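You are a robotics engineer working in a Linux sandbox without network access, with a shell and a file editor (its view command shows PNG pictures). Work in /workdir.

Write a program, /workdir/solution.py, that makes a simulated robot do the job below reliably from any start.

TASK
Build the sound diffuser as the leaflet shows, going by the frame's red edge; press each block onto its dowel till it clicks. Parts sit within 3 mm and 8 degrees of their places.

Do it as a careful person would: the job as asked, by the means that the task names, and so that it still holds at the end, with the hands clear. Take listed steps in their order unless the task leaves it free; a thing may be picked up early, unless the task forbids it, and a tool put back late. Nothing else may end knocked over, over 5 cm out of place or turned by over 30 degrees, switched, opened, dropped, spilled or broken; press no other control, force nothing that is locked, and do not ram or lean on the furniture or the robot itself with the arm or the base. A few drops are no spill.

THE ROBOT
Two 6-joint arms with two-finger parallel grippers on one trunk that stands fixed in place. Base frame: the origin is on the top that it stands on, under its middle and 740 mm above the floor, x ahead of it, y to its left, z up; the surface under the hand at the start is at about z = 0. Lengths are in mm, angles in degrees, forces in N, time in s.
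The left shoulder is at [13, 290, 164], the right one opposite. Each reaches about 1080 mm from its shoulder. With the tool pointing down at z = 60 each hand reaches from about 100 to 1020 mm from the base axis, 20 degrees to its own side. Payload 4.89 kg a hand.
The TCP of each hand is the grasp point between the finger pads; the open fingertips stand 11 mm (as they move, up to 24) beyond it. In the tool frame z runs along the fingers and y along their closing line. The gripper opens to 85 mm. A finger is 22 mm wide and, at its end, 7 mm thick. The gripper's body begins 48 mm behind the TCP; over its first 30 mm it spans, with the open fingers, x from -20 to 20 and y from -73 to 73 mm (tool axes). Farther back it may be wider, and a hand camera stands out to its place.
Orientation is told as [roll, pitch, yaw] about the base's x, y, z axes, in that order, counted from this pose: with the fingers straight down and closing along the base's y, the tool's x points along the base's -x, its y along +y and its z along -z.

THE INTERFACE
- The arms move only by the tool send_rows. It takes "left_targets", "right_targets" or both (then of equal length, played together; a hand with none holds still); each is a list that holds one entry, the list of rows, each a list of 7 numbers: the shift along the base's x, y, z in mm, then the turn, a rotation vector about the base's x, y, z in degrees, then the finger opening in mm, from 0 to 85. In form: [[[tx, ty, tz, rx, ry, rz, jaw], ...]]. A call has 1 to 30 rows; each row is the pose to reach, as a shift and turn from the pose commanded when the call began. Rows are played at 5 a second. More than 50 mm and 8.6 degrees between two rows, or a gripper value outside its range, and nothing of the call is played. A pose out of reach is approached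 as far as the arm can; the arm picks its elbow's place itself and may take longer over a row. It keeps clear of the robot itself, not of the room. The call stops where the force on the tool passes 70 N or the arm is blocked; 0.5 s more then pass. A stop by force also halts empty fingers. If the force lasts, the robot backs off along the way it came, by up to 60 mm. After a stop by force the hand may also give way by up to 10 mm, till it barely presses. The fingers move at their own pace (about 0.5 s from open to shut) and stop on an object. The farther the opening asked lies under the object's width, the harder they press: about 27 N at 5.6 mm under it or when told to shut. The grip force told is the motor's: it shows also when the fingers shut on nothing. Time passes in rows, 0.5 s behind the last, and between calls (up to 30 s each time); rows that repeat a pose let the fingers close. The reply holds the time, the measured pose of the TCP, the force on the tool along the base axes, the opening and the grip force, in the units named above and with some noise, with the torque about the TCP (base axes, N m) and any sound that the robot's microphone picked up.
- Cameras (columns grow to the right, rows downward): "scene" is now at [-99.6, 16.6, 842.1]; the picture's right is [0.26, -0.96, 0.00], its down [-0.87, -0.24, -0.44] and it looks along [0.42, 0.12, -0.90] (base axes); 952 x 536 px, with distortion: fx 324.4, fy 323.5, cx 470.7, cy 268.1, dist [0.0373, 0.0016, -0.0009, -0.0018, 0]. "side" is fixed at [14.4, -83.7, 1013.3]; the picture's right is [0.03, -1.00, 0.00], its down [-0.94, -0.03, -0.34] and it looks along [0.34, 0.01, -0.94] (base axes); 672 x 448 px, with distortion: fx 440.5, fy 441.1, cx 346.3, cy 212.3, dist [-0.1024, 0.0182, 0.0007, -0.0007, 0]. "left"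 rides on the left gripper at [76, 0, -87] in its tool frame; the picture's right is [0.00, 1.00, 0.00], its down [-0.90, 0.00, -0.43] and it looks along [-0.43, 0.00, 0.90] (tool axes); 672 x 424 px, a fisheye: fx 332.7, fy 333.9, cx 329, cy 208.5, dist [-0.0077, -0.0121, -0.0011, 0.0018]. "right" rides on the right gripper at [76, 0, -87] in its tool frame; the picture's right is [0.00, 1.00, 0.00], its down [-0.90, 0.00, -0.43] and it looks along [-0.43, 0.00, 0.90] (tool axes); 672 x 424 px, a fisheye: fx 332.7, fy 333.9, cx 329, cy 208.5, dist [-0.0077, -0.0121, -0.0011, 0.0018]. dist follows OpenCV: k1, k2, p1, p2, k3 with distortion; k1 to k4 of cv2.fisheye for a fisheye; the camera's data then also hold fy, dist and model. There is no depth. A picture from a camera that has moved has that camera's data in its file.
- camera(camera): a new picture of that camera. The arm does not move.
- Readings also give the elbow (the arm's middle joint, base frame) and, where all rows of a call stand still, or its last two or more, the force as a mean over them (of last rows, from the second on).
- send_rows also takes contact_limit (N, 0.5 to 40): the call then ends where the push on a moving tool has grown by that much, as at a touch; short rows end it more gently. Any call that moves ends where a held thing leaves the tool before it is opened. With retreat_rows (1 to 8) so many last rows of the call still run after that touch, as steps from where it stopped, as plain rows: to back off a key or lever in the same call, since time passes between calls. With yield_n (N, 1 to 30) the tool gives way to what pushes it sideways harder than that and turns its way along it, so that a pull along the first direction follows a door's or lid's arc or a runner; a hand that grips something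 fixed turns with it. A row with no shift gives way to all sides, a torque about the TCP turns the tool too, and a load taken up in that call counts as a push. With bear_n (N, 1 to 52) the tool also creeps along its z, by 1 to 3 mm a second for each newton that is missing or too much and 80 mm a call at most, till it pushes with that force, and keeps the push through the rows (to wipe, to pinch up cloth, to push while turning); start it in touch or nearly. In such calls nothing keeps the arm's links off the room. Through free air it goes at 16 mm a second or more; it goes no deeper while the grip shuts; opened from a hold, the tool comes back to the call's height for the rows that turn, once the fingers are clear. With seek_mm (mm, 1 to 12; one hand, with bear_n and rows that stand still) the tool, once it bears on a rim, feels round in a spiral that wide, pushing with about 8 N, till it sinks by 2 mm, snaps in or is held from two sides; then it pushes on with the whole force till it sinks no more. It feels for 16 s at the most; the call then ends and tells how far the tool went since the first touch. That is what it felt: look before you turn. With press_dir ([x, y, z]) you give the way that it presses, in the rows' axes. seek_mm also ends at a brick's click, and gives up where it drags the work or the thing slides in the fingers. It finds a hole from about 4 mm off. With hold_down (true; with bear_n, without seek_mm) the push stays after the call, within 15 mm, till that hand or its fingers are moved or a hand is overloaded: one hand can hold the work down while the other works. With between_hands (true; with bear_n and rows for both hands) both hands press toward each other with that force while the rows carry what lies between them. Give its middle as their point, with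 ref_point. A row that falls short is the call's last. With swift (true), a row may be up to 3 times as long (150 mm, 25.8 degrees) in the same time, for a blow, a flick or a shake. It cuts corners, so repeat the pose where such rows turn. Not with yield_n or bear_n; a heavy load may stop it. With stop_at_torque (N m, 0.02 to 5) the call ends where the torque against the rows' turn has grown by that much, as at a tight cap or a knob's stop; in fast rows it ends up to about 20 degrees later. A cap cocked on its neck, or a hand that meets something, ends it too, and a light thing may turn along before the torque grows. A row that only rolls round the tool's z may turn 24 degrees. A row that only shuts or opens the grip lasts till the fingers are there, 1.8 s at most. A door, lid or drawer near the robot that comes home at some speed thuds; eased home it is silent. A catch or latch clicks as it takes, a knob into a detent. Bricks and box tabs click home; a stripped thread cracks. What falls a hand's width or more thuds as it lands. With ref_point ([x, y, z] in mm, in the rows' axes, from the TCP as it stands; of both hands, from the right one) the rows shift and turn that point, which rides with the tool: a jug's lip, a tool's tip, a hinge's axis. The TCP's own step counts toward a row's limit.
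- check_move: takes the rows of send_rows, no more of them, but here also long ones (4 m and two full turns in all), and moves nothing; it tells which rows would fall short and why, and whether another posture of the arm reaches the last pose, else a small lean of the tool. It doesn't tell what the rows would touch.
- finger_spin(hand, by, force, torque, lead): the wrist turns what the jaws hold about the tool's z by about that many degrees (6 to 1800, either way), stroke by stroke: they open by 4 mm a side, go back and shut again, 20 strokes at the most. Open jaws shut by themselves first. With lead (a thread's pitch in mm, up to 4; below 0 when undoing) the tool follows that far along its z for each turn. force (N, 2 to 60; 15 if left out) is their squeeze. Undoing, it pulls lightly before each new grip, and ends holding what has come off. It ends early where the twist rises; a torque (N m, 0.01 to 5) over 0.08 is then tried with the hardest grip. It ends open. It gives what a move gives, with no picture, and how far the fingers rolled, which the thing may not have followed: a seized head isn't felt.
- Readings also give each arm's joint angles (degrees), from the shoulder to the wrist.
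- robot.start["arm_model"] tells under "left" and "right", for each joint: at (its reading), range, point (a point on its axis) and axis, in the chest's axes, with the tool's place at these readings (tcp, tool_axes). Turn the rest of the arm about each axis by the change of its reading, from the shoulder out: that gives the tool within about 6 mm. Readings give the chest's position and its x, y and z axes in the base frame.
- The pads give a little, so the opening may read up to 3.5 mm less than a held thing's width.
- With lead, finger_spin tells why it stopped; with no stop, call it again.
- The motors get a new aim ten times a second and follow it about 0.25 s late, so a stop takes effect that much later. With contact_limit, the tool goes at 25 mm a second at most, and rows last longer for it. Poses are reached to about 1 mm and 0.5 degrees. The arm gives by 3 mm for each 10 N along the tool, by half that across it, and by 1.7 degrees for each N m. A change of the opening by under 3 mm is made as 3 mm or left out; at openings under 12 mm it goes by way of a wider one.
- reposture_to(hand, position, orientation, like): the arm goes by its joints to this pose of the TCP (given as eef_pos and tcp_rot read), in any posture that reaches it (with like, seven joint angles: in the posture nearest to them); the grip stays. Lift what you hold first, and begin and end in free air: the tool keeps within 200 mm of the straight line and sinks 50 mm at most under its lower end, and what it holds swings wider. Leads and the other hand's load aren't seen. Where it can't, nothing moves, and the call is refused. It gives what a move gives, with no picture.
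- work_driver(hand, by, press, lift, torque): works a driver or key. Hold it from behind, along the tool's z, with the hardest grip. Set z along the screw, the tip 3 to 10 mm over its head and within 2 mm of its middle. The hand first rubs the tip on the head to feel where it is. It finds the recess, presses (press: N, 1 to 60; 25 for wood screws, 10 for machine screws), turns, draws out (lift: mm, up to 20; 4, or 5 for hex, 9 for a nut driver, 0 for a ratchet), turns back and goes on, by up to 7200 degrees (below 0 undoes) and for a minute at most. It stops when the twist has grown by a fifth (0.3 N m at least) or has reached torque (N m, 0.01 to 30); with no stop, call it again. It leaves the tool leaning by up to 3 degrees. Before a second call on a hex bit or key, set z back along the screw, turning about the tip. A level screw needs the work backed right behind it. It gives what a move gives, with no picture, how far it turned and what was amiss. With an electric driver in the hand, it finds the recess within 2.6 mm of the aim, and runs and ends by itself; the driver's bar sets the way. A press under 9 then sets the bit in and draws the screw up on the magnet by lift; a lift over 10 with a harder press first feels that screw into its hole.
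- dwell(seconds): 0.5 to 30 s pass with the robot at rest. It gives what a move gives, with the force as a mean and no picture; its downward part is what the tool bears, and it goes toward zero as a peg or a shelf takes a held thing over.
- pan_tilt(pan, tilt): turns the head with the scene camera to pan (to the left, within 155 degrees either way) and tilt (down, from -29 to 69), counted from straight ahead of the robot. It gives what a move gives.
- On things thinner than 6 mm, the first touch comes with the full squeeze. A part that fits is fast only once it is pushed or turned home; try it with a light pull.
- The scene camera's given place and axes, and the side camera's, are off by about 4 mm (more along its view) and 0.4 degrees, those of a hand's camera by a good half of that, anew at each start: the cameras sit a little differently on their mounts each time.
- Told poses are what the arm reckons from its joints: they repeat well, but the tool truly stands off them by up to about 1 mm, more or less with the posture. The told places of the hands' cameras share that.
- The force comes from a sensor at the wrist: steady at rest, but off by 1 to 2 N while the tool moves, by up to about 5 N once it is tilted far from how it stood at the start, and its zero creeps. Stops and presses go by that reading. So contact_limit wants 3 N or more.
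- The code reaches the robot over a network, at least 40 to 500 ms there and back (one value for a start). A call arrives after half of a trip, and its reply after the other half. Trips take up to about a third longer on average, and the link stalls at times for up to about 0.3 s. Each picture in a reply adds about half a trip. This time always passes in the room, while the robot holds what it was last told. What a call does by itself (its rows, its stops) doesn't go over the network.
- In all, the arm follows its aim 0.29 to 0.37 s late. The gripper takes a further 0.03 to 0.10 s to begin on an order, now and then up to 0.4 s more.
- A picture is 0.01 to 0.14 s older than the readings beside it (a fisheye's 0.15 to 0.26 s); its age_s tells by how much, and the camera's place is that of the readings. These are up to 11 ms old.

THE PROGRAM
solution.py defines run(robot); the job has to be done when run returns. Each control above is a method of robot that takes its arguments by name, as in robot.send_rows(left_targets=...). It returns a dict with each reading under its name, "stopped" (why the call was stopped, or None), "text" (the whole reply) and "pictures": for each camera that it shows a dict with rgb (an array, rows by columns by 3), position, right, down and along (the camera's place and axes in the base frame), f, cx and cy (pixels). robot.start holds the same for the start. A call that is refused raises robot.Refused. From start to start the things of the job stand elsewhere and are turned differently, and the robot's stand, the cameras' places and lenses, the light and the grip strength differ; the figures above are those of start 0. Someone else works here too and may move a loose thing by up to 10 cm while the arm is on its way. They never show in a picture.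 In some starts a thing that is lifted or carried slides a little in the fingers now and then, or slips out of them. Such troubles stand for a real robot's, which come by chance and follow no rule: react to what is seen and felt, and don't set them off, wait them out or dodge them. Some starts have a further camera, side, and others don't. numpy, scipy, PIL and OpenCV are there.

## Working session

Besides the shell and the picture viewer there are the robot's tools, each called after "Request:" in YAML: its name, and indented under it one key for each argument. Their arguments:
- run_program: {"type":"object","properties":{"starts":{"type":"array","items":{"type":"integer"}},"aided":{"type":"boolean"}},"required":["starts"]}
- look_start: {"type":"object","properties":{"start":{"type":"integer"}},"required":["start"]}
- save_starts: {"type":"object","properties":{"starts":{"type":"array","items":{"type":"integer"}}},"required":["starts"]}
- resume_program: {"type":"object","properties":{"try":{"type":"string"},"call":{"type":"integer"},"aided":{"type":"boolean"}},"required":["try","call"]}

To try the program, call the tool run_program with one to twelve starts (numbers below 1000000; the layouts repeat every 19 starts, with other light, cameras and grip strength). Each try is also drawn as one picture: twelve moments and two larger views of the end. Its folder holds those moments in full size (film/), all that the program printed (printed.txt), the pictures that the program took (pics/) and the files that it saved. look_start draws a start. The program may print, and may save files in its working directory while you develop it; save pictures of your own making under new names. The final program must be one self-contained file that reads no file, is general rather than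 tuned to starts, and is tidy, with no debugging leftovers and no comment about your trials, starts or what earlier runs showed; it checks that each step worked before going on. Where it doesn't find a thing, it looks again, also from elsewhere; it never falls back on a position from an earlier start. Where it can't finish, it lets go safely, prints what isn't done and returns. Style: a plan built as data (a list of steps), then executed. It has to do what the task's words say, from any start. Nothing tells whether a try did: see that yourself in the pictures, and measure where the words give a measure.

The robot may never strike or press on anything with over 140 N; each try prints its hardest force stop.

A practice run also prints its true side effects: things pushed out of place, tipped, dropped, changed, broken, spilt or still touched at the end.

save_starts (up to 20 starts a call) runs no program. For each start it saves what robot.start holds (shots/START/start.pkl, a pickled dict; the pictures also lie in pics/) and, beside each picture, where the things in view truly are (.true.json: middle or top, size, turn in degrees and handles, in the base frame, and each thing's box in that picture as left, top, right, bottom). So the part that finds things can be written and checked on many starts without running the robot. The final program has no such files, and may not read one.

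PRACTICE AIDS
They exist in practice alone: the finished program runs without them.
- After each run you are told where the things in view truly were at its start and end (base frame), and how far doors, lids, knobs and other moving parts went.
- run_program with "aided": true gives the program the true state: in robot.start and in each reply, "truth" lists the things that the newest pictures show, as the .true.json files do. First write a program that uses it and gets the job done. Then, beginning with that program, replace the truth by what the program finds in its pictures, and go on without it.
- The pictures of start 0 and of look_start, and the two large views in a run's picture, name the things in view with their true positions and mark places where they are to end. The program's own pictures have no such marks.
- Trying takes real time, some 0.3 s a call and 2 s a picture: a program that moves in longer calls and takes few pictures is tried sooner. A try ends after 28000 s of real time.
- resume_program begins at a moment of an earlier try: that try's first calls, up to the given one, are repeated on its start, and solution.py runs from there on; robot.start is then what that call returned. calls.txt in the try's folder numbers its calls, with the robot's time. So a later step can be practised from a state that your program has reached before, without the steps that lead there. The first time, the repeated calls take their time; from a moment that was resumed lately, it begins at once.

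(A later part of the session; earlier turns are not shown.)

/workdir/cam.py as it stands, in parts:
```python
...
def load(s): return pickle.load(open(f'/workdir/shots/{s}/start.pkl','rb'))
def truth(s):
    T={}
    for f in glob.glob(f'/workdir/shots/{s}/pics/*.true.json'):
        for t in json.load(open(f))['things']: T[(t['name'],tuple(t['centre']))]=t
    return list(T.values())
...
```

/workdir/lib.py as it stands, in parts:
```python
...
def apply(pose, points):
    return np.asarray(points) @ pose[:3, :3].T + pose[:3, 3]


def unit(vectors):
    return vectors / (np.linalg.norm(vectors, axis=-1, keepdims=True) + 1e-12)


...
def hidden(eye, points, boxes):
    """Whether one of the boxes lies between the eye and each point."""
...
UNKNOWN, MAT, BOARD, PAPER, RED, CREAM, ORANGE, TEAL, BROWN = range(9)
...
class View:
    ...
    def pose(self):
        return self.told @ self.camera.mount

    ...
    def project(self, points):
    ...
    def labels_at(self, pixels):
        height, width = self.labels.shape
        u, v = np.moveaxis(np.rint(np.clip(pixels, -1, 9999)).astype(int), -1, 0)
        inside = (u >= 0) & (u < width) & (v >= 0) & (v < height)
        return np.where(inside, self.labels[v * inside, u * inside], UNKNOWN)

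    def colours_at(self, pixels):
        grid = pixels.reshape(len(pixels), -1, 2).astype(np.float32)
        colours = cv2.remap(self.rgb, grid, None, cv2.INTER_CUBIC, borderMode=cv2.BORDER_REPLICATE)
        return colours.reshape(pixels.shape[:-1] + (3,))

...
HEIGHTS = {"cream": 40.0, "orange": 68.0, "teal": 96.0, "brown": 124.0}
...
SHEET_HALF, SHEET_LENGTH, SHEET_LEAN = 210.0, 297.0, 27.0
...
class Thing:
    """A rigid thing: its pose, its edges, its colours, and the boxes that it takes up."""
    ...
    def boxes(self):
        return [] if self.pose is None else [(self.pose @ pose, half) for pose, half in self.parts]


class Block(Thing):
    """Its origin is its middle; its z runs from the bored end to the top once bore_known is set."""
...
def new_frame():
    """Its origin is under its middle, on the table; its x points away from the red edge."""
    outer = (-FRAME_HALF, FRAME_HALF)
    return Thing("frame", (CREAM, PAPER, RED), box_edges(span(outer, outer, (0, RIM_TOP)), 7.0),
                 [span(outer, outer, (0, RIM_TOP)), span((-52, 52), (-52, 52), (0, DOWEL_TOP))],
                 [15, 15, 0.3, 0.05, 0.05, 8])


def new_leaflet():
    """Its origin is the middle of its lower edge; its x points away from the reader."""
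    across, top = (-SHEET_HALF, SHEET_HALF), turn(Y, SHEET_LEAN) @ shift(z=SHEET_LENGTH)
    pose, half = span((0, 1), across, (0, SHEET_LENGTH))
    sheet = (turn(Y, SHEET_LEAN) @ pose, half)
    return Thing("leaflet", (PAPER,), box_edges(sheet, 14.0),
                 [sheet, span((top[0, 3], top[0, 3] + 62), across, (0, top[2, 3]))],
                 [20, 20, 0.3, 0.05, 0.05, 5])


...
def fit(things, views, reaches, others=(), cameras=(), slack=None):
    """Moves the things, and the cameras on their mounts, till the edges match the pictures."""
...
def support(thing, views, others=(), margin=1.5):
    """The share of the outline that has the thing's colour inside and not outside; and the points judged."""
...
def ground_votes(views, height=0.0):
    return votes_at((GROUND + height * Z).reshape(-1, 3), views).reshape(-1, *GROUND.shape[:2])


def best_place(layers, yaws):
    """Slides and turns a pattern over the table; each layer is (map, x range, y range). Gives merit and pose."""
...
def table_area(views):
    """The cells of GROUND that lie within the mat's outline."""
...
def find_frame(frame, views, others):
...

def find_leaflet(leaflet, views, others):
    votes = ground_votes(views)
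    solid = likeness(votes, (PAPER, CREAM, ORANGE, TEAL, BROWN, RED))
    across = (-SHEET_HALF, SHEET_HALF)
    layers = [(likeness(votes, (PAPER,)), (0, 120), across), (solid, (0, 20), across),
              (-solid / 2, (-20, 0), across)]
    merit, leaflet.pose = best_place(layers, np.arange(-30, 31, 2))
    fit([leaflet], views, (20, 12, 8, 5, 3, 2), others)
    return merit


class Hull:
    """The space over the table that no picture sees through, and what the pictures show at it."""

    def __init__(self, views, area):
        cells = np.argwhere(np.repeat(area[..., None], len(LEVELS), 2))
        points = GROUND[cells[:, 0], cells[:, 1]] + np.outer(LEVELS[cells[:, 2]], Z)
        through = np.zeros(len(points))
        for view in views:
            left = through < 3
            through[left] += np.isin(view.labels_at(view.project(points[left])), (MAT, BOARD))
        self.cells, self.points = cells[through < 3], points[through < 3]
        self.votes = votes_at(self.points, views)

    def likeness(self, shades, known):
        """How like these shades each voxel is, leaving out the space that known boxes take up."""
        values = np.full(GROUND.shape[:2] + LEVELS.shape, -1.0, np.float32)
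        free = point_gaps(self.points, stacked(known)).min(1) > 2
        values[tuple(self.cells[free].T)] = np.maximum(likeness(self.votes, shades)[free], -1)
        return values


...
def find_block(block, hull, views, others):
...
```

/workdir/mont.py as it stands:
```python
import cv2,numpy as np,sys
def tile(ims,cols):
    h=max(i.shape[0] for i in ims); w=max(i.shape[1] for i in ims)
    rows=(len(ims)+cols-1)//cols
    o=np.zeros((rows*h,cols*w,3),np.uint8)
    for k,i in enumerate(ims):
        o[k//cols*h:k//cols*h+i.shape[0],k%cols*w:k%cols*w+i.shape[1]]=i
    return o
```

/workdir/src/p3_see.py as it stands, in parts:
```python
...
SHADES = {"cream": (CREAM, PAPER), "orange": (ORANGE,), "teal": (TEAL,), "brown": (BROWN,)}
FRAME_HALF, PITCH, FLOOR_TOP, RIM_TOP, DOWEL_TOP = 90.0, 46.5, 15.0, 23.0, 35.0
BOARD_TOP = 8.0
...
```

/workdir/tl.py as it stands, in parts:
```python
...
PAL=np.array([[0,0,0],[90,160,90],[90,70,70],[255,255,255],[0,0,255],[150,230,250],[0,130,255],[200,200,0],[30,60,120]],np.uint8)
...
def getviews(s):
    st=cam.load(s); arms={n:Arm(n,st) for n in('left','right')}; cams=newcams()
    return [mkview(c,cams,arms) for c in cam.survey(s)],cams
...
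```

View /workdir/v/a.png

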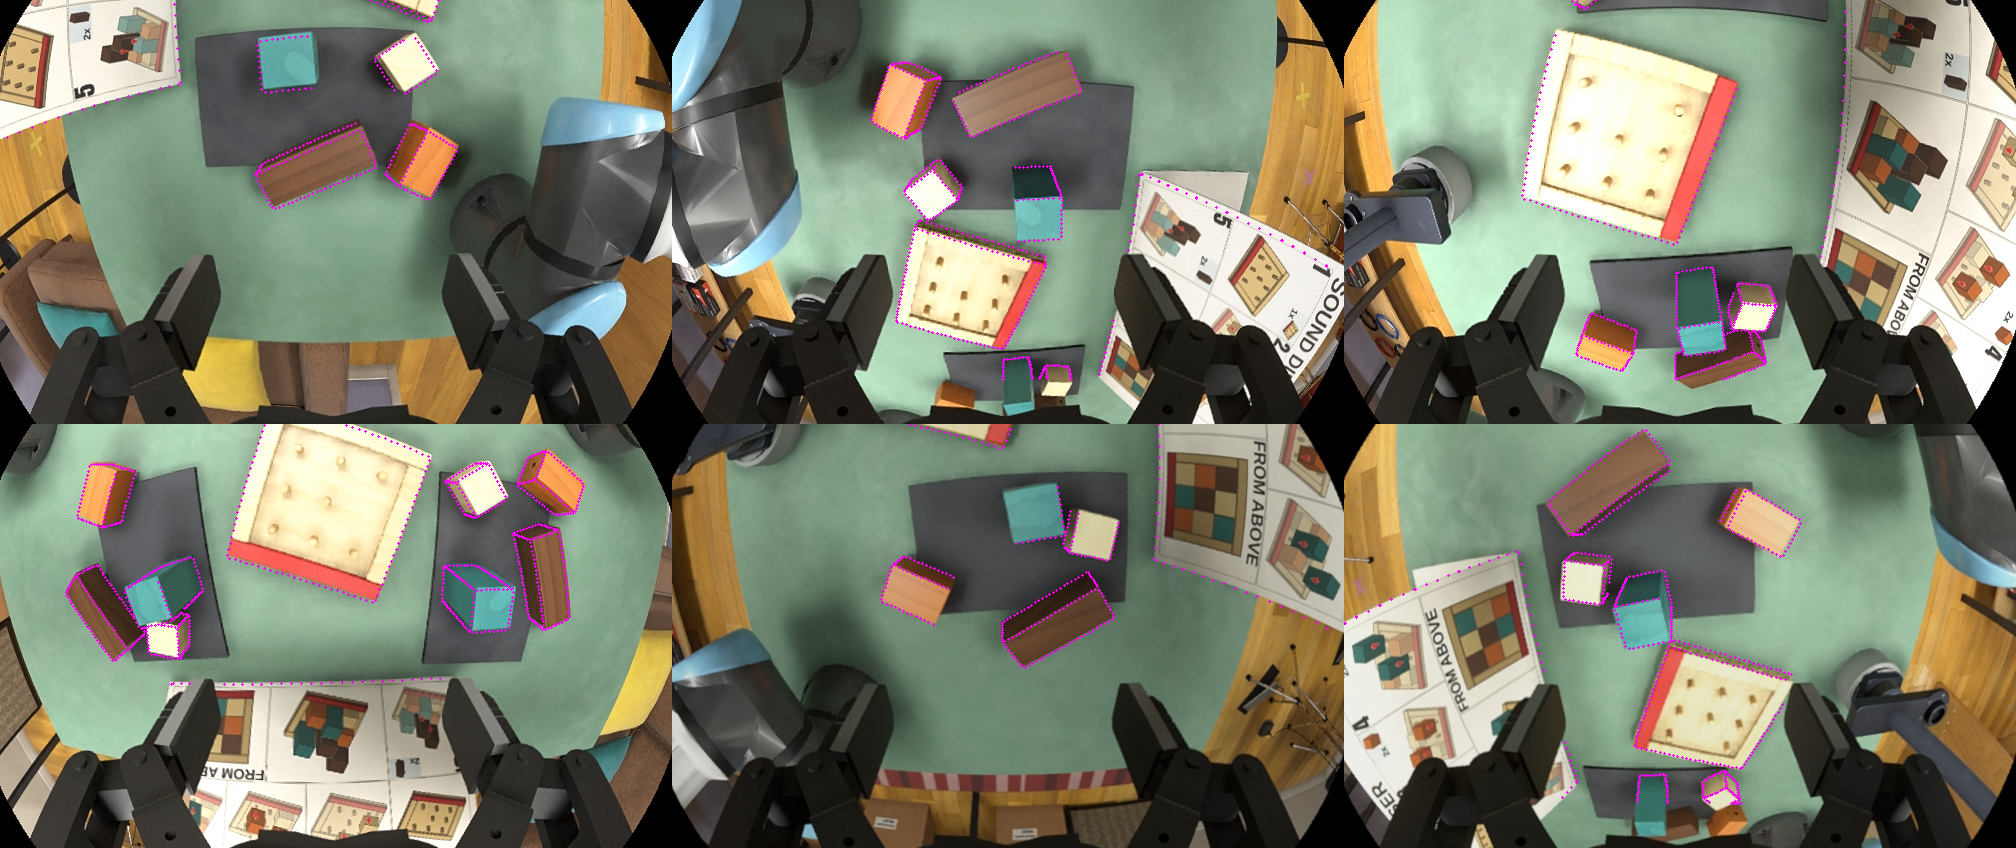

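```bash
cd /workdir && cat > t4.py <<'E'
from tl import *
import sys,time,pickle
def yawof(p): return np.degrees(np.arctan2(p[1,0],p[0,0]))
for s in map(int,sys.argv[1:]):
    views,cams=getviews(s); T=cam.truth(s)
    t0=time.time()
    fr=new_frame(); lf=new_leaflet()
    m1=find_frame(fr,views,[]);m2=find_leaflet(lf,views,[fr])
    area=table_area(views); hull=Hull(views,area)
    things=[fr,lf];B=[]
    for c in list(HEIGHTS)*2:
        b=Block(c); r=find_block(b,hull,views,things)
        if b.pose is None: print(c,'none'); continue
        things.append(b);B.append(b)
    fit([fr]+B,views,(6,4,3,3,2,2,2),[lf],list(cams.values()))
    fit([lf],views,(6,3,2),things)
    t=[t for t in T if 'frame' in t['name']][0]
    print(s,'frame',round(m1,2),fr.pose[:3,3]-t['centre']+[0,0,18],round((yawof(fr.pose)-t['yaw']-90+180)%360-180,1),round(support(fr,views,things)[0],2),end=' ')
    t=[t for t in T if 'leaflet' in t['name']][0]
    print('leaf',round(m2,2),apply(lf.pose,[96.5,0,133])-t['centre'],round((yawof(lf.pose)-t['yaw']-90+180)%360-180,1),round(support(lf,views,things)[0],2),round(time.time()-t0,1))
    E=[];S=[]
    for b in B:
        t=min([t for t in T if t['name'].startswith(b.colour)],key=lambda t:np.linalg.norm(b.pose[:3,3]-t['centre']))
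        E.append(b.pose[:3,3]-t['centre']);S.append(support(b,views,things)[0])
    E=np.array(E);print('   err',np.linalg.norm(E,axis=1),'mean',E.mean(0),'sup',np.array(S))
    pickle.dump(([(t.name,t.pose) for t in things],{n:c.mount for n,c in cams.items()}),open(f'v/fit{s}.pkl','wb'))
E
(OMP_NUM_THREADS=1 python3 t4.py 0 1 2 3 4 5 6 7 8 9 > v/o1 2>&1 & OMP_NUM_THREADS=1 python3 t4.py 10 11 12 13 14 15 16 17 18 > v/o2 2>&1; wait); cat v/o1 v/o2
```

```text
0 frame 2.23 [-0.58  0.27  0.34] -0.4 0.96 leaf 1.66 [2.45 0.7  0.1 ] -0.0 0.83 8.8
   err [0.59 0.18 0.46 0.83 1.19 1.03 1.4  1.4 ] mean [-0.13  0.58 -0.08] sup [0.88 0.78 0.96 0.95 0.93 0.76 0.95 0.72]
1 frame 2.42 [ 0.11  0.01 -1.04] 0.3 0.92 leaf 1.78 [2.27 0.58 0.04] 0.1 0.82 9.1
   err [1.65 1.48 2.08 3.03 1.21 2.34 1.68 2.07] mean [ 0.54 -0.11 -1.75] sup [0.97 0.82 0.91 0.93 0.89 0.88 0.97 0.89]
2 frame 2.45 [ 0.63  0.28 -0.39] 0.3 0.93 leaf 1.75 [ 2.38 -0.21  0.07] -0.4 0.85 7.8
   err [0.39 1.6  1.55 1.82 0.55 1.25 0.92 1.94] mean [ 0.17 -0.28 -1.04] sup [0.98 0.85 0.96 0.94 1.   0.97 0.95 0.96]
3 frame 2.16 [-0.31  0.03 -0.22] -0.2 0.95 leaf 1.79 [3.5  1.18 0.07] 0.2 0.83 8.7
   err [0.64 0.85 1.01 2.49 1.53 1.87 1.37 1.81] mean [ 0.32  0.13 -0.66] sup [0.97 0.92 0.99 0.94 0.95 0.81 1.   0.98]
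4 frame 2.36 [ 0.35 -0.51 -0.47] 0.1 0.96 leaf 1.94 [2.03 0.06 0.1 ] 0.5 0.86 8.4
   err [0.99 1.12 1.37 1.98 0.67 1.31 0.69 1.56] mean [ 0.1  -0.11 -0.91] sup [0.97 0.94 1.   0.88 0.97 0.96 0.99 0.99]
5 frame 2.45 [ 0.7  -0.44 -0.61] 0.2 0.9 leaf 1.45 [ 2.78  0.41 -0.06] 0.6 0.78 7.6
   err [1.63 1.38 2.61 2.46 0.77 2.04 0.93 2.09] mean [ 0.47 -0.36 -1.38] sup [0.98 0.88 0.98 0.87 0.98 0.84 1.   0.85]
6 frame 2.26 [-0.46 -0.11  0.1 ] -0.0 0.97 leaf 1.77 [1.23 0.53 0.15] -0.1 0.84 6.1
   err [1.26 0.9  0.79 1.24 0.82 0.89 0.87 1.1 ] mean [-0.49 -0.09 -0.08] sup [0.99 0.94 0.96 0.89 0.98 0.97 0.97 0.94]
7 frame 2.24 [-0.35 -0.35 -0.32] -0.7 0.94 leaf 1.66 [ 1.98 -1.2   0.1 ] 0.0 0.8 6.3
   err [1.53 1.19 1.31 2.09 1.48 1.58 1.29 1.67] mean [-0.28  0.26 -0.53] sup [0.96 0.93 0.99 0.94 0.95 0.67 0.93 0.93]
8 frame 2.58 [0.26 0.46 0.93] -0.3 0.96 leaf 1.63 [3.12 0.41 0.32] -0.4 0.81 8.4
   err [1.58 1.12 1.05 0.58 1.68 1.03 1.26 0.78] mean [0.13 0.26 0.67] sup [1.   0.89 0.99 0.84 0.96 0.87 0.99 0.87]
9 frame 2.44 [ 0.42  0.51 -1.61] 0.1 0.97 leaf 1.75 [ 2.16  1.16 -0.1 ] -0.0 0.84 8.6
   err [1.44 3.29 2.09 2.83 2.79 2.17 3.31 3.98] mean [ 0.08  0.38 -2.44] sup [0.94 0.69 0.96 0.9  0.99 0.91 0.98 0.83]
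10 frame 2.5 [ 0.19  0.3  -0.56] -0.0 0.86 leaf 1.7 [2.9  0.74 0.18] -0.6 0.83 9.9
   err [0.91 1.98 1.17 1.65 0.94 1.63 1.01 1.39] mean [ 0.43  0.24 -1.08] sup [0.85 0.86 0.98 0.96 0.94 0.95 0.94 0.92]
11 frame 2.5 [1.49 0.83 0.48] -0.0 0.9 leaf 1.13 [ 256.68 -357.99   -0.05] 18.2 0.06 9.2
   err [  2.46   2.74   2.38   0.67 320.22   0.73   1.29   2.84] mean [41.14  5.94  0.72] sup [0.99 0.92 1.   0.88 0.25 0.88 0.92 0.78]
12 frame 2.57 [-1.08  0.03 -0.61] -0.1 0.98 leaf 1.63 [ 1.31  0.82 -0.01] -0.2 0.71 6.9
   err [1.81 0.79 1.27 1.41 1.1  1.96 1.4  1.96] mean [-0.77  0.03 -0.66] sup [0.99 0.88 0.99 0.9  0.99 0.93 1.   0.95]
13 frame 2.39 [0.02 1.22 0.53] -0.1 0.9 leaf 1.74 [ 1.74 -0.    0.32] -0.5 0.86 8.7
   err [0.92 1.96 0.76 0.78 2.4  0.41 1.8  2.04] mean [0.14 0.83 0.26] sup [0.92 0.85 0.94 0.96 0.99 0.83 0.89 0.86]
14 frame 2.49 [0.31 0.49 0.5 ] 0.1 0.96 leaf 1.74 [2.56 0.9  0.11] 0.0 0.83 6.8
   err [1.08 0.55 0.29 0.94 1.09 1.77 1.42 2.24] mean [ 0.25  0.54 -0.12] sup [0.99 0.83 0.98 0.89 0.99 0.96 0.99 0.86]
15 frame 2.37 [ 0.44 -0.26 -0.61] 0.4 0.96 leaf 1.64 [ 2.93  0.32 -0.03] 0.5 0.82 7.6
   err [0.95 1.39 1.56 1.88 0.54 0.85 1.06 1.75] mean [ 0.36  0.21 -0.89] sup [0.98 0.85 1.   0.83 0.97 0.95 0.99 0.82]
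16 frame 2.44 [-0.28  0.64 -0.15] 0.5 0.96 leaf 1.82 [ 2.22 -1.02 -0.08] -0.3 0.82 9.3
   err [0.62 1.37 0.8  1.48 0.83 1.4  0.61 1.58] mean [-0.42  0.24 -0.37] sup [0.97 0.92 0.99 0.84 0.99 0.92 0.9  0.92]
17 frame 2.5 [-0.25 -0.99 -1.12] -0.2 0.94 leaf 1.73 [ 1.17 -1.3  -0.15] -0.2 0.76 8.9
   err [1.91 1.74 2.08 1.79 1.35 2.04 1.69 2.71] mean [-0.45 -0.69 -1.49] sup [0.98 0.92 0.98 0.86 0.96 0.81 0.9  0.94]
18 frame 2.22 [ 0.62 -0.93  0.47] -0.2 0.95 leaf 1.57 [2.55 0.5  0.22] 0.3 0.87 7.3
   err [1.97 0.43 0.84 0.66 1.46 0.64 0.44 0.95] mean [ 0.32 -0.07  0.28] sup [0.95 0.84 1.   0.85 0.87 0.68 0.9  0.92]
```

```bash
cd /workdir && cat > t3.py <<'E'
from tl import *
import sys
s=int(sys.argv[1]); ks=list(map(int,sys.argv[2:]))
views,cams=getviews(s)
cv2.imwrite('v/a.png',tile([views[k].rgb[:,:,::-1].astype(np.uint8) for k in ks]+[PAL[views[k].labels] for k in ks],len(ks)))
E
python3 t3.py 11 4 5 11
```

```text
(no output)
```

View /workdir/v/a.png

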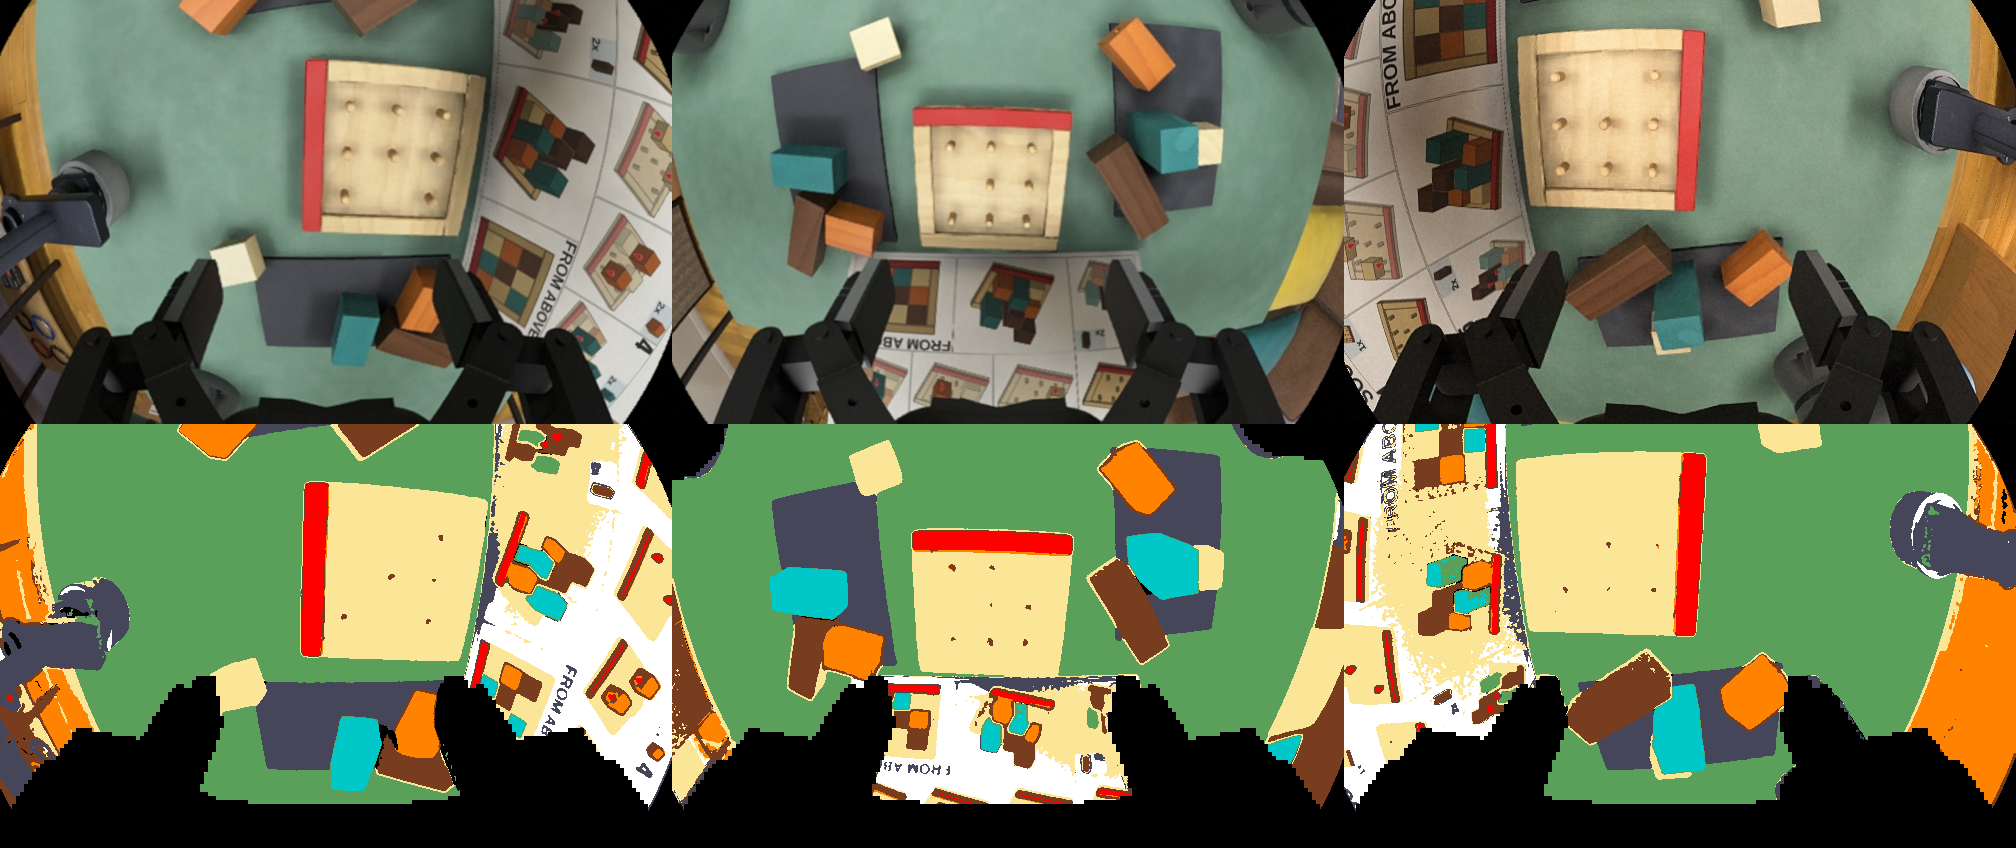

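```bash
cd /workdir && python3 - <<'E'
import re
s=open('src/p5_find.py').read()
a=s.index('def find_leaflet'); b=s.index('class Hull')
s=s[:a]+'''def find_leaflet(leaflet, views, others, area):
    votes = ground_votes(views)
    paper, mat, board = (votes[shades].sum(0) / (votes.sum(0) + 1) * area
                         for shades in ([PAPER, CREAM], [MAT], [BOARD]))
    across = (-SHEET_HALF, SHEET_HALF)
    layers = [(paper, (0, 120), across), (-mat, (0, 20), across), ((mat + board) / 2, (-20, 0), across)]
    merit, leaflet.pose = best_place(layers, np.arange(-40, 41, 2))
    fit([leaflet], views, (20, 12, 8, 5, 3, 2), others)
    return merit


'''+s[b:]
open('src/p5_find.py','w').write(s)
s=open('src/p3_see.py').read()
s=s.replace('Thing("leaflet", (PAPER,),','Thing("leaflet", (PAPER, CREAM),')
open('src/p3_see.py','w').write(s)
s=open('t4.py').read()
s=s.replace("m2=find_leaflet(lf,views,[fr])","area=table_area(views);m2=find_leaflet(lf,views,[fr],area)").replace("    area=table_area(views); hull","    hull")
open('t4.py','w').write(s)
E
cat src/p0*.py src/p1*.py src/p2*.py src/p3*.py src/p5*.py > lib.py
(OMP_NUM_THREADS=1 python3 t4.py 0 1 2 3 4 5 6 7 8 9 > v/o1 2>&1 & OMP_NUM_THREADS=1 python3 t4.py 10 11 12 13 14 15 16 17 18 > v/o2 2>&1; wait); cat v/o1 v/o2 | grep -o -E "leaf.*|err [^m]*" | paste - -
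cat >> tl.py <<'E'
def loadfit(s):
    import pickle
    views,cams=getviews(s); P,M=pickle.load(open(f'/workdir/v/fit{s}.pkl','rb'))
    for n in M: cams[n].mount=M[n]
    things=[]
    for n,p in P:
        t=new_frame() if n=='frame' else new_leaflet() if n=='leaflet' else Block(n.split()[0])
        t.pose=p; things.append(t)
    return views,cams,things
E
cat > t5.py <<'E'
from tl import *
import sys
rows=[]
g=np.arange(-28,28,0.8); U,V=np.meshgrid(g,g)
for s in map(int,sys.argv[1:]):
    views,cams,things=loadfit(s)
    for b in things[2:]:
        if abs(b.pose[2,2])>.7: continue
        row=[]
        for e in (1,-1):
            c=apply(b.pose,[0,0,e*b.half[2]]); n=e*b.pose[:3,2]
            sc=[]
            for v in views:
                d=v.eye-c; q=unit(d)@n/np.linalg.norm(d)**2
                if q>0 and v.labels_at(v.project(c))!=UNKNOWN and not hidden(v.eye,c[None],[o.boxes()[0] for o in things if o is not b])[0]: sc.append((q,unit(d)@n,v))
            sc.sort(key=lambda t:-t[0])
            for k in range(2):
                if k<len(sc):
                    im=sc[k][2].colours_at(sc[k][2].project(apply(b.pose,np.stack([U,V,0*U+e*b.half[2]],-1)))).clip(0,255)[:,:,::-1].astype(np.uint8).copy()
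                    cv2.putText(im,f'{sc[k][1]:.2f}',(0,10),0,.35,(255,255,255))
                else: im=np.zeros((70,70,3),np.uint8)
                row.append(im)
        rows.append(np.hstack(row+[np.zeros((70,10,3),np.uint8)]))
cv2.imwrite('v/a.png',tile(rows,6))
E
python3 t5.py $(seq 0 18)
```

```text
leaf 0.92 [2.44 0.69 0.1 ] -0.0 0.8 9.0	err [0.59 0.18 0.46 0.83 1.19 1.03 1.4  1.4 ] 
leaf 0.96 [2.25 0.56 0.08] 0.1 0.82 8.2	err [1.65 1.48 2.08 3.03 1.21 2.34 1.68 2.07] 
leaf 0.92 [ 2.36 -0.15  0.09] -0.4 0.82 6.2	err [0.39 1.6  1.55 1.82 0.55 1.25 0.92 1.94] 
leaf 0.95 [3.49 1.17 0.1 ] 0.2 0.8 9.0	err [0.64 0.85 1.01 2.49 1.53 1.87 1.37 1.81] 
leaf 1.0 [2.02 0.09 0.1 ] 0.5 0.83 5.8	err [0.99 1.12 1.37 1.98 0.67 1.31 0.69 1.56] 
leaf 0.86 [2.71 0.45 0.05] 0.6 0.75 6.4	err [1.63 1.38 2.61 2.46 0.77 2.04 0.93 2.09] 
leaf 0.94 [1.21 0.52 0.18] -0.1 0.83 6.3	err [1.26 0.9  0.79 1.24 0.82 0.89 0.87 1.1 ] 
leaf 0.92 [ 1.92 -1.19  0.17] 0.0 0.8 6.0	err [1.53 1.19 1.31 2.09 1.48 1.58 1.29 1.67] 
leaf 0.91 [3.12 0.41 0.34] -0.4 0.82 6.7	err [1.58 1.12 1.05 0.58 1.68 1.03 1.26 0.78] 
leaf 0.95 [ 2.16  1.2  -0.1 ] -0.0 0.79 5.4	err [1.44 3.29 2.09 2.83 2.79 2.17 3.31 3.98] 
leaf 0.93 [2.89 0.75 0.21] -0.6 0.81 9.4	err [0.91 1.98 1.17 1.65 0.94 1.63 1.01 1.39] 
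leaf 0.77 [4.23 1.54 0.14] 0.3 0.63 9.2	err [  2.47   2.74   2.38   0.66 322.61   0.75   1.3    2.84] 
leaf 0.91 [1.28 0.87 0.02] -0.2 0.85 7.1	err [1.81 0.79 1.27 1.41 1.1  1.96 1.4  1.96] 
leaf 0.9 [1.74 0.02 0.32] -0.5 0.85 5.9	err [0.92 1.96 0.76 0.78 2.4  0.41 1.8  2.04] 
leaf 0.94 [2.56 0.9  0.11] 0.0 0.83 8.2	err [1.08 0.55 0.29 0.94 1.09 1.77 1.42 2.24] 
leaf 0.91 [2.91 0.32 0.01] 0.5 0.83 8.2	err [0.95 1.39 1.56 1.88 0.54 0.85 1.06 1.75] 
leaf 0.95 [ 2.22 -1.02 -0.08] -0.3 0.85 9.2	err [0.62 1.37 0.8  1.48 0.83 1.4  0.61 1.58] 
leaf 0.96 [ 1.16 -1.31 -0.14] -0.2 0.81 7.9	err [1.91 1.74 2.08 1.79 1.35 2.04 1.69 2.71] 
leaf 0.88 [2.54 0.5  0.25] 0.3 0.81 7.9	err [1.97 0.43 0.84 0.66 1.46 0.64 0.44 0.95] 
```

View /workdir/v/a.png

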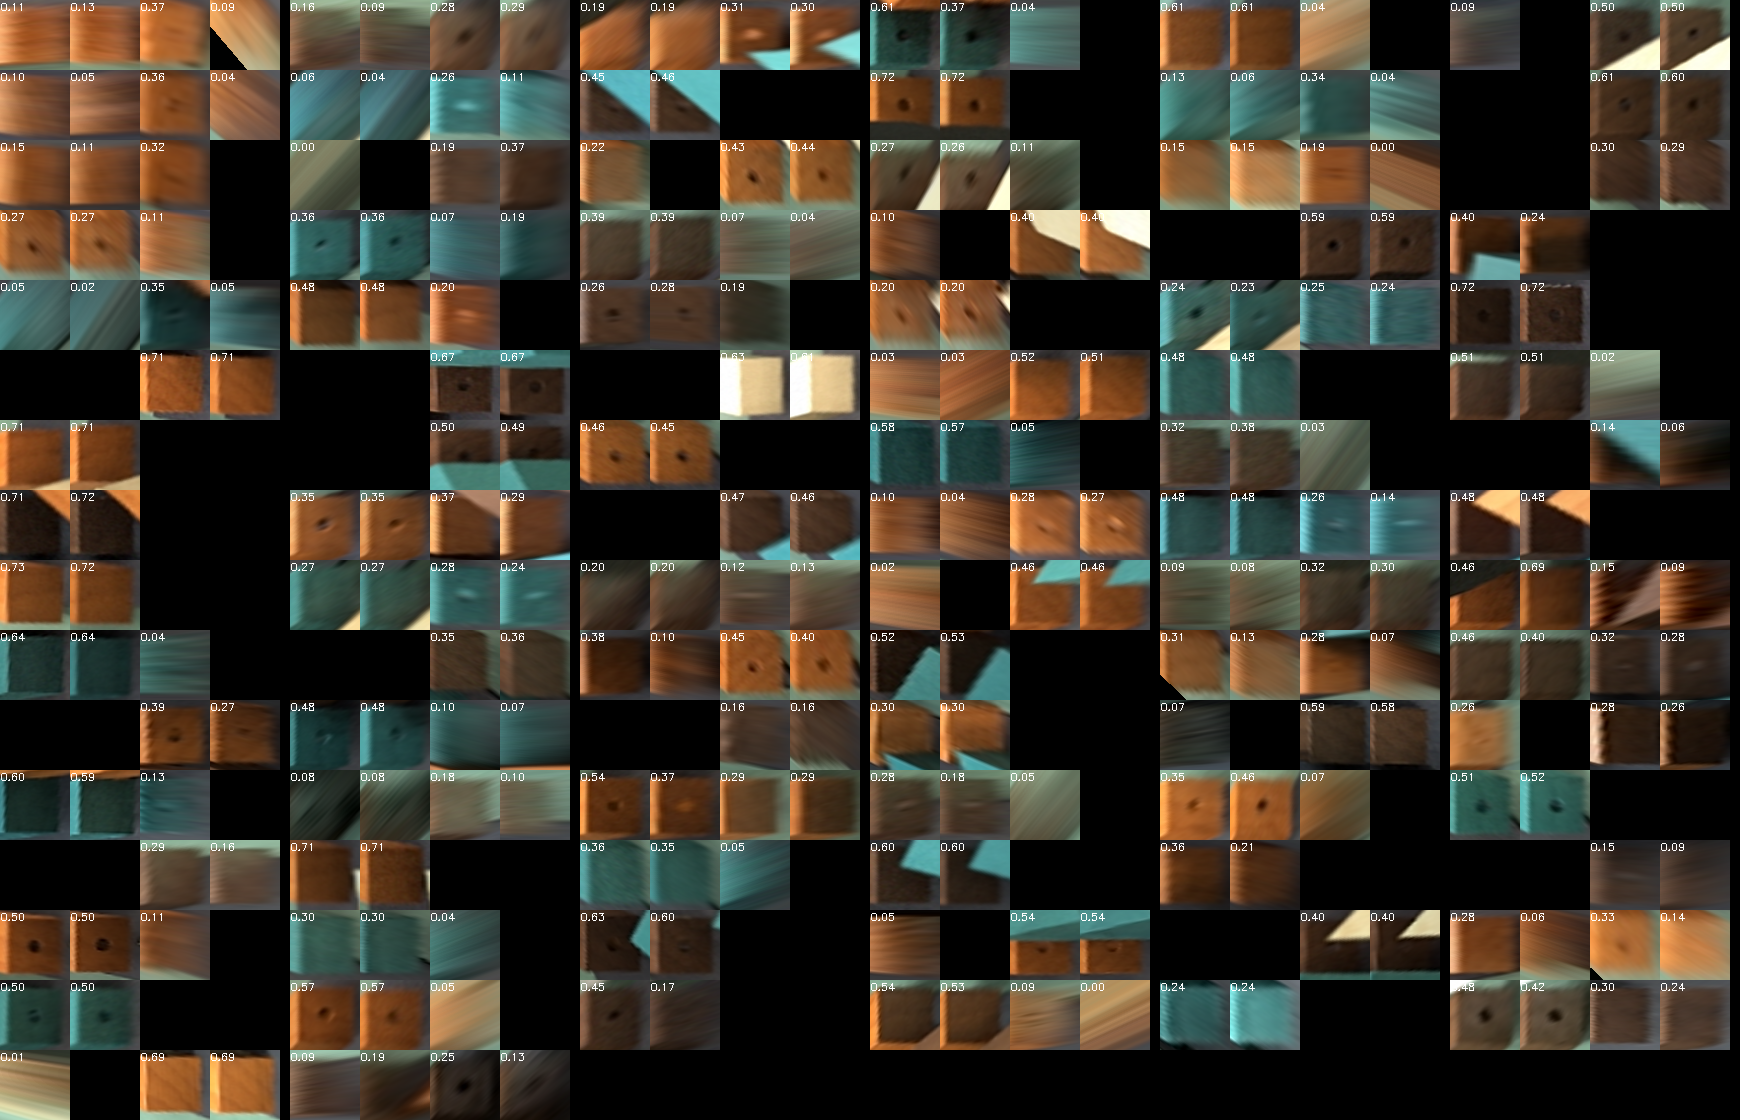

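```bash
cd /workdir && cat > t6.py <<'E'
from tl import *
import sys
g=np.arange(-100,100.01,0.25); U,V=np.meshgrid(g,g,indexing='ij')
acc={z:[] for z in (15,23,35)}
for s in (0,4,6,7,11,13,14,16,18,3):
    views,cams,things=loadfit(s); fr=things[0]
    for k in (4,6,11,13):
        v=views[k]
        for z in acc:
            im=v.colours_at(v.project(apply(fr.pose,np.stack([U,V,0*U+z],-1))))
            if (im[200:600,200:600,1]>250).mean()<.15: acc[z].append(im)
print(len(acc[15]))
ims=[np.mean(acc[z],0) for z in acc]
out=[]
for im in ims:
    o=((im-120)*2).clip(0,255)[:,:,::-1].astype(np.uint8).copy()
    for a in(-47,0,47):
        for b in (-47,0,47): cv2.drawMarker(o,(int(400+a*4),int(400+b*4)),(255,0,0),cv2.MARKER_CROSS,8)
    out.append(o[60:740,60:740])
cv2.imwrite('v/a.png',tile(out,3))
im=ims[1]
for name,p in(('x',im[:,300:340].mean(1)),('y',im[300:340].mean(0))):
    d=np.linalg.norm(p[2:]-p[:-2],axis=1); gg=g[1:-1]
    print(name,[(gg[i],round(d[i],1)) for i in range(1,len(d)-1) if d[i]>d[i-1] and d[i]>d[i+1] and d[i]>2.5])
E
python3 t6.py
```

```text
21
x [(np.float64(-90.5), np.float32(14.3)), (np.float64(-89.75), np.float32(14.1)), (np.float64(-72.25), np.float32(8.3)), (np.float64(-70.25), np.float32(8.6)), (np.float64(-68.5), np.float32(15.9)), (np.float64(-67.0), np.float32(17.3)), (np.float64(59.75), np.float32(3.7)), (np.float64(60.5), np.float32(3.7)), (np.float64(61.5), np.float32(3.6)), (np.float64(62.5), np.float32(3.4)), (np.float64(64.75), np.float32(6.3)), (np.float64(66.5), np.float32(7.7)), (np.float64(70.0), np.float32(16.7)), (np.float64(77.25), np.float32(2.5)), (np.float64(89.5), np.float32(31.2)), (np.float64(95.25), np.float32(2.6)), (np.float64(98.25), np.float32(3.8))]
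y [(np.float64(-90.25), np.float32(33.2)), (np.float64(-71.0), np.float32(18.9)), (np.float64(-67.0), np.float32(15.4)), (np.float64(-62.5), np.float32(3.8)), (np.float64(65.75), np.float32(13.1)), (np.float64(69.25), np.float32(17.3)), (np.float64(89.25), np.float32(28.5)), (np.float64(92.5), np.float32(2.7))]
```

View /workdir/v/a.png

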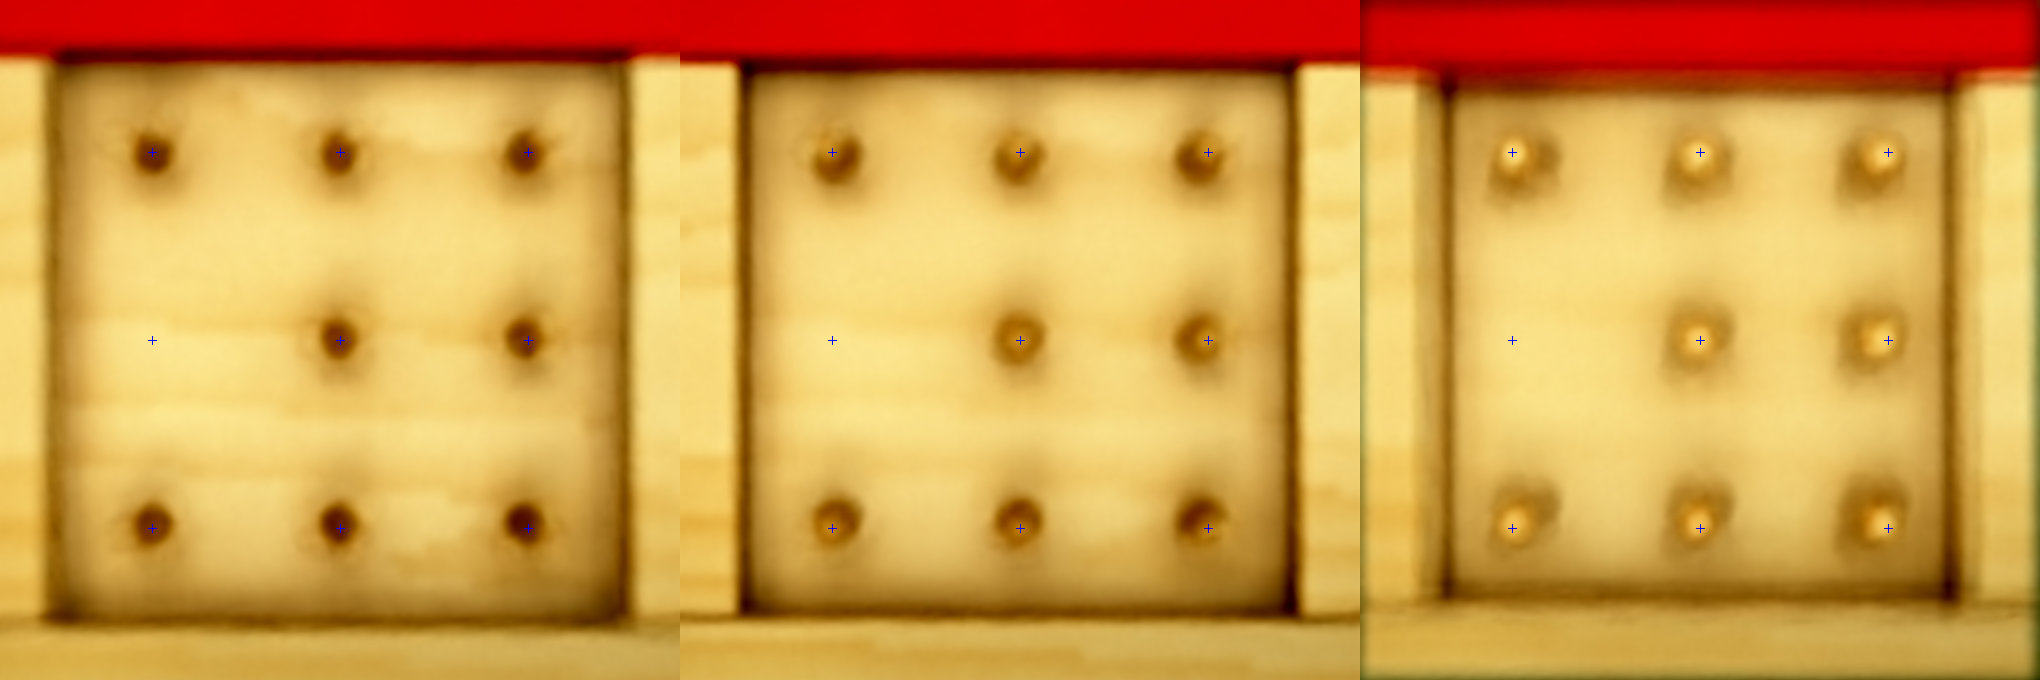

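```bash
cd /workdir && sed -i 's/90.0, 46.5, 15.0/90.0, 46.0, 15.0/' src/p3_see.py && ls runs/004_start14/pics runs/003_start14/pics | grep png | tr '\n' ' '; python3 - <<'E'
import cv2,glob
from mont import tile
fs=[f for f in sorted(glob.glob('runs/004_start14/pics/*right.png')) if '/000' not in f][-6:]
print(fs)
cv2.imwrite('v/a.png',tile([cv2.imread(f) for f in fs],3))
E
grep -n -i -E "heard|stopp" runs/004_start14/printed.txt | head -8; tail -22 runs/004_start14/printed.txt | cut -c1-250
```

```text
000_left.png 000_right.png 000_scene.png 000_side.png 003_left.png 006_left.png 008_left.png 012_left.png 014_left.png 017_left.png 019_right.png 022_right.png 023_side.png 024_scene.png 000_left.png 000_right.png 000_scene.png 000_side.png 005_right.png 007_right.png 010_right.png 012_right.png 014_right.png 027_right.png 030_right.png 034_left.png 037_left.png 039_scene.png 041_scene.png 043_scene.png 045_scene.png 047_scene.png ['runs/004_start14/pics/007_right.png', 'runs/004_start14/pics/010_right.png', 'runs/004_start14/pics/012_right.png', 'runs/004_start14/pics/014_right.png', 'runs/004_start14/pics/027_right.png', 'runs/004_start14/pics/030_right.png']
5:rel r 16.9 stopped in row 7 (right hand): the force on the tool changed by as much as was asked; the commanded pose now lies on the row's line, as far along as the tool got [366.8, 40.0, 53.3] [0.3, -0.1, -0.1] F [0.1, 0.1, 1.1] gap 44.8 36.1 ["stopped in row 7 (right hand): the force on the tool changed by as much as was asked; the commanded pose now lies on the row's line, as far along as the tool got"]
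10:rel r 24.1 None [366.8, 40.2, 51.9] [0.4, -0.1, -0.1] F [-5.6, -2.8, 22.7] gap 44.8 37.0 ['heard: snap']
rel r 9.0 None [227.7, -112.9, 45.0] [0.1, 0.0, 43.1] F [0.1, 0.2, 0.3] gap 44.8 36.5 []
 r 10.8 None [226.7, -113.0, 150.1] [0.0, 0.0, 42.8] F [-0.3, -0.2, -0.7] gap 44.8 36.7 []
 r 13.1 None [367.4, 40.5, 109.3] [-0.3, -0.1, -0.1] F [0.0, -0.2, -0.4] gap 44.8 36.9 []
 r 14.3 None [367.1, 39.5, 82.6] [0.3, -0.1, -0.1] F [-0.3, -0.1, -0.5] gap 44.8 37.1 []
rel r 16.9 stopped in row 7 (right hand): the force on the tool changed by as much as was asked; the commanded pose now lies on the row's line, as far along as the tool got [366.8, 40.0, 53.3] [0.3, -0.1, -0.1] F [0.1, 0.1, 1.1] gap 44.8 36.1 ["stopp
rel r 18.4 None [366.9, 40.1, 53.2] [0.3, -0.1, -0.1] F [-0.6, -0.4, 5.1] gap 44.8 36.8 []
rel r 19.8 None [366.9, 40.3, 53.1] [0.3, -0.1, -0.1] F [-1.7, -1.5, 10.3] gap 44.8 37.6 []
rel r 21.3 None [366.9, 40.2, 53.1] [0.5, -0.1, -0.1] F [-3.0, -0.4, 14.8] gap 44.8 36.7 []
rel r 22.7 None [366.9, 40.3, 53.0] [0.3, -0.1, -0.1] F [-4.2, -4.2, 20.6] gap 44.8 36.7 []
rel r 24.1 None [366.8, 40.2, 51.9] [0.4, -0.1, -0.1] F [-5.6, -2.8, 22.7] gap 44.8 37.0 ['heard: snap']
rel r 25.6 None [366.8, 40.2, 51.8] [0.2, -0.2, -0.1] F [-6.0, -5.9, 27.5] gap 44.8 37.2 []
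rel r 27.0 None [367.3, 40.2, 49.2] [0.2, -0.2, -0.1] F [-4.7, -5.6, 25.5] gap 44.8 36.4 []
rel r 28.5 None [367.7, 40.3, 46.9] [0.2, -0.2, -0.1] F [-4.4, -5.6, 25.2] gap 44.8 37.1 []
rel r 30.6 None [367.7, 40.2, 46.9] [0.2, -0.2, -0.1] F [0.1, 0.0, 0.4] gap 65.3 0.1 []
 r 32.0 None [366.3, 40.0, 139.8] [0.3, 0.2, -0.1] F [-0.2, -0.2, -0.1] gap 65.3 0.0 []
 l 39.4 None [330.2, 150.3, 330.0] [-0.1, -65.1, -89.7] F [0.0, 0.7, 1.6] gap 85.1 0.1 []
```

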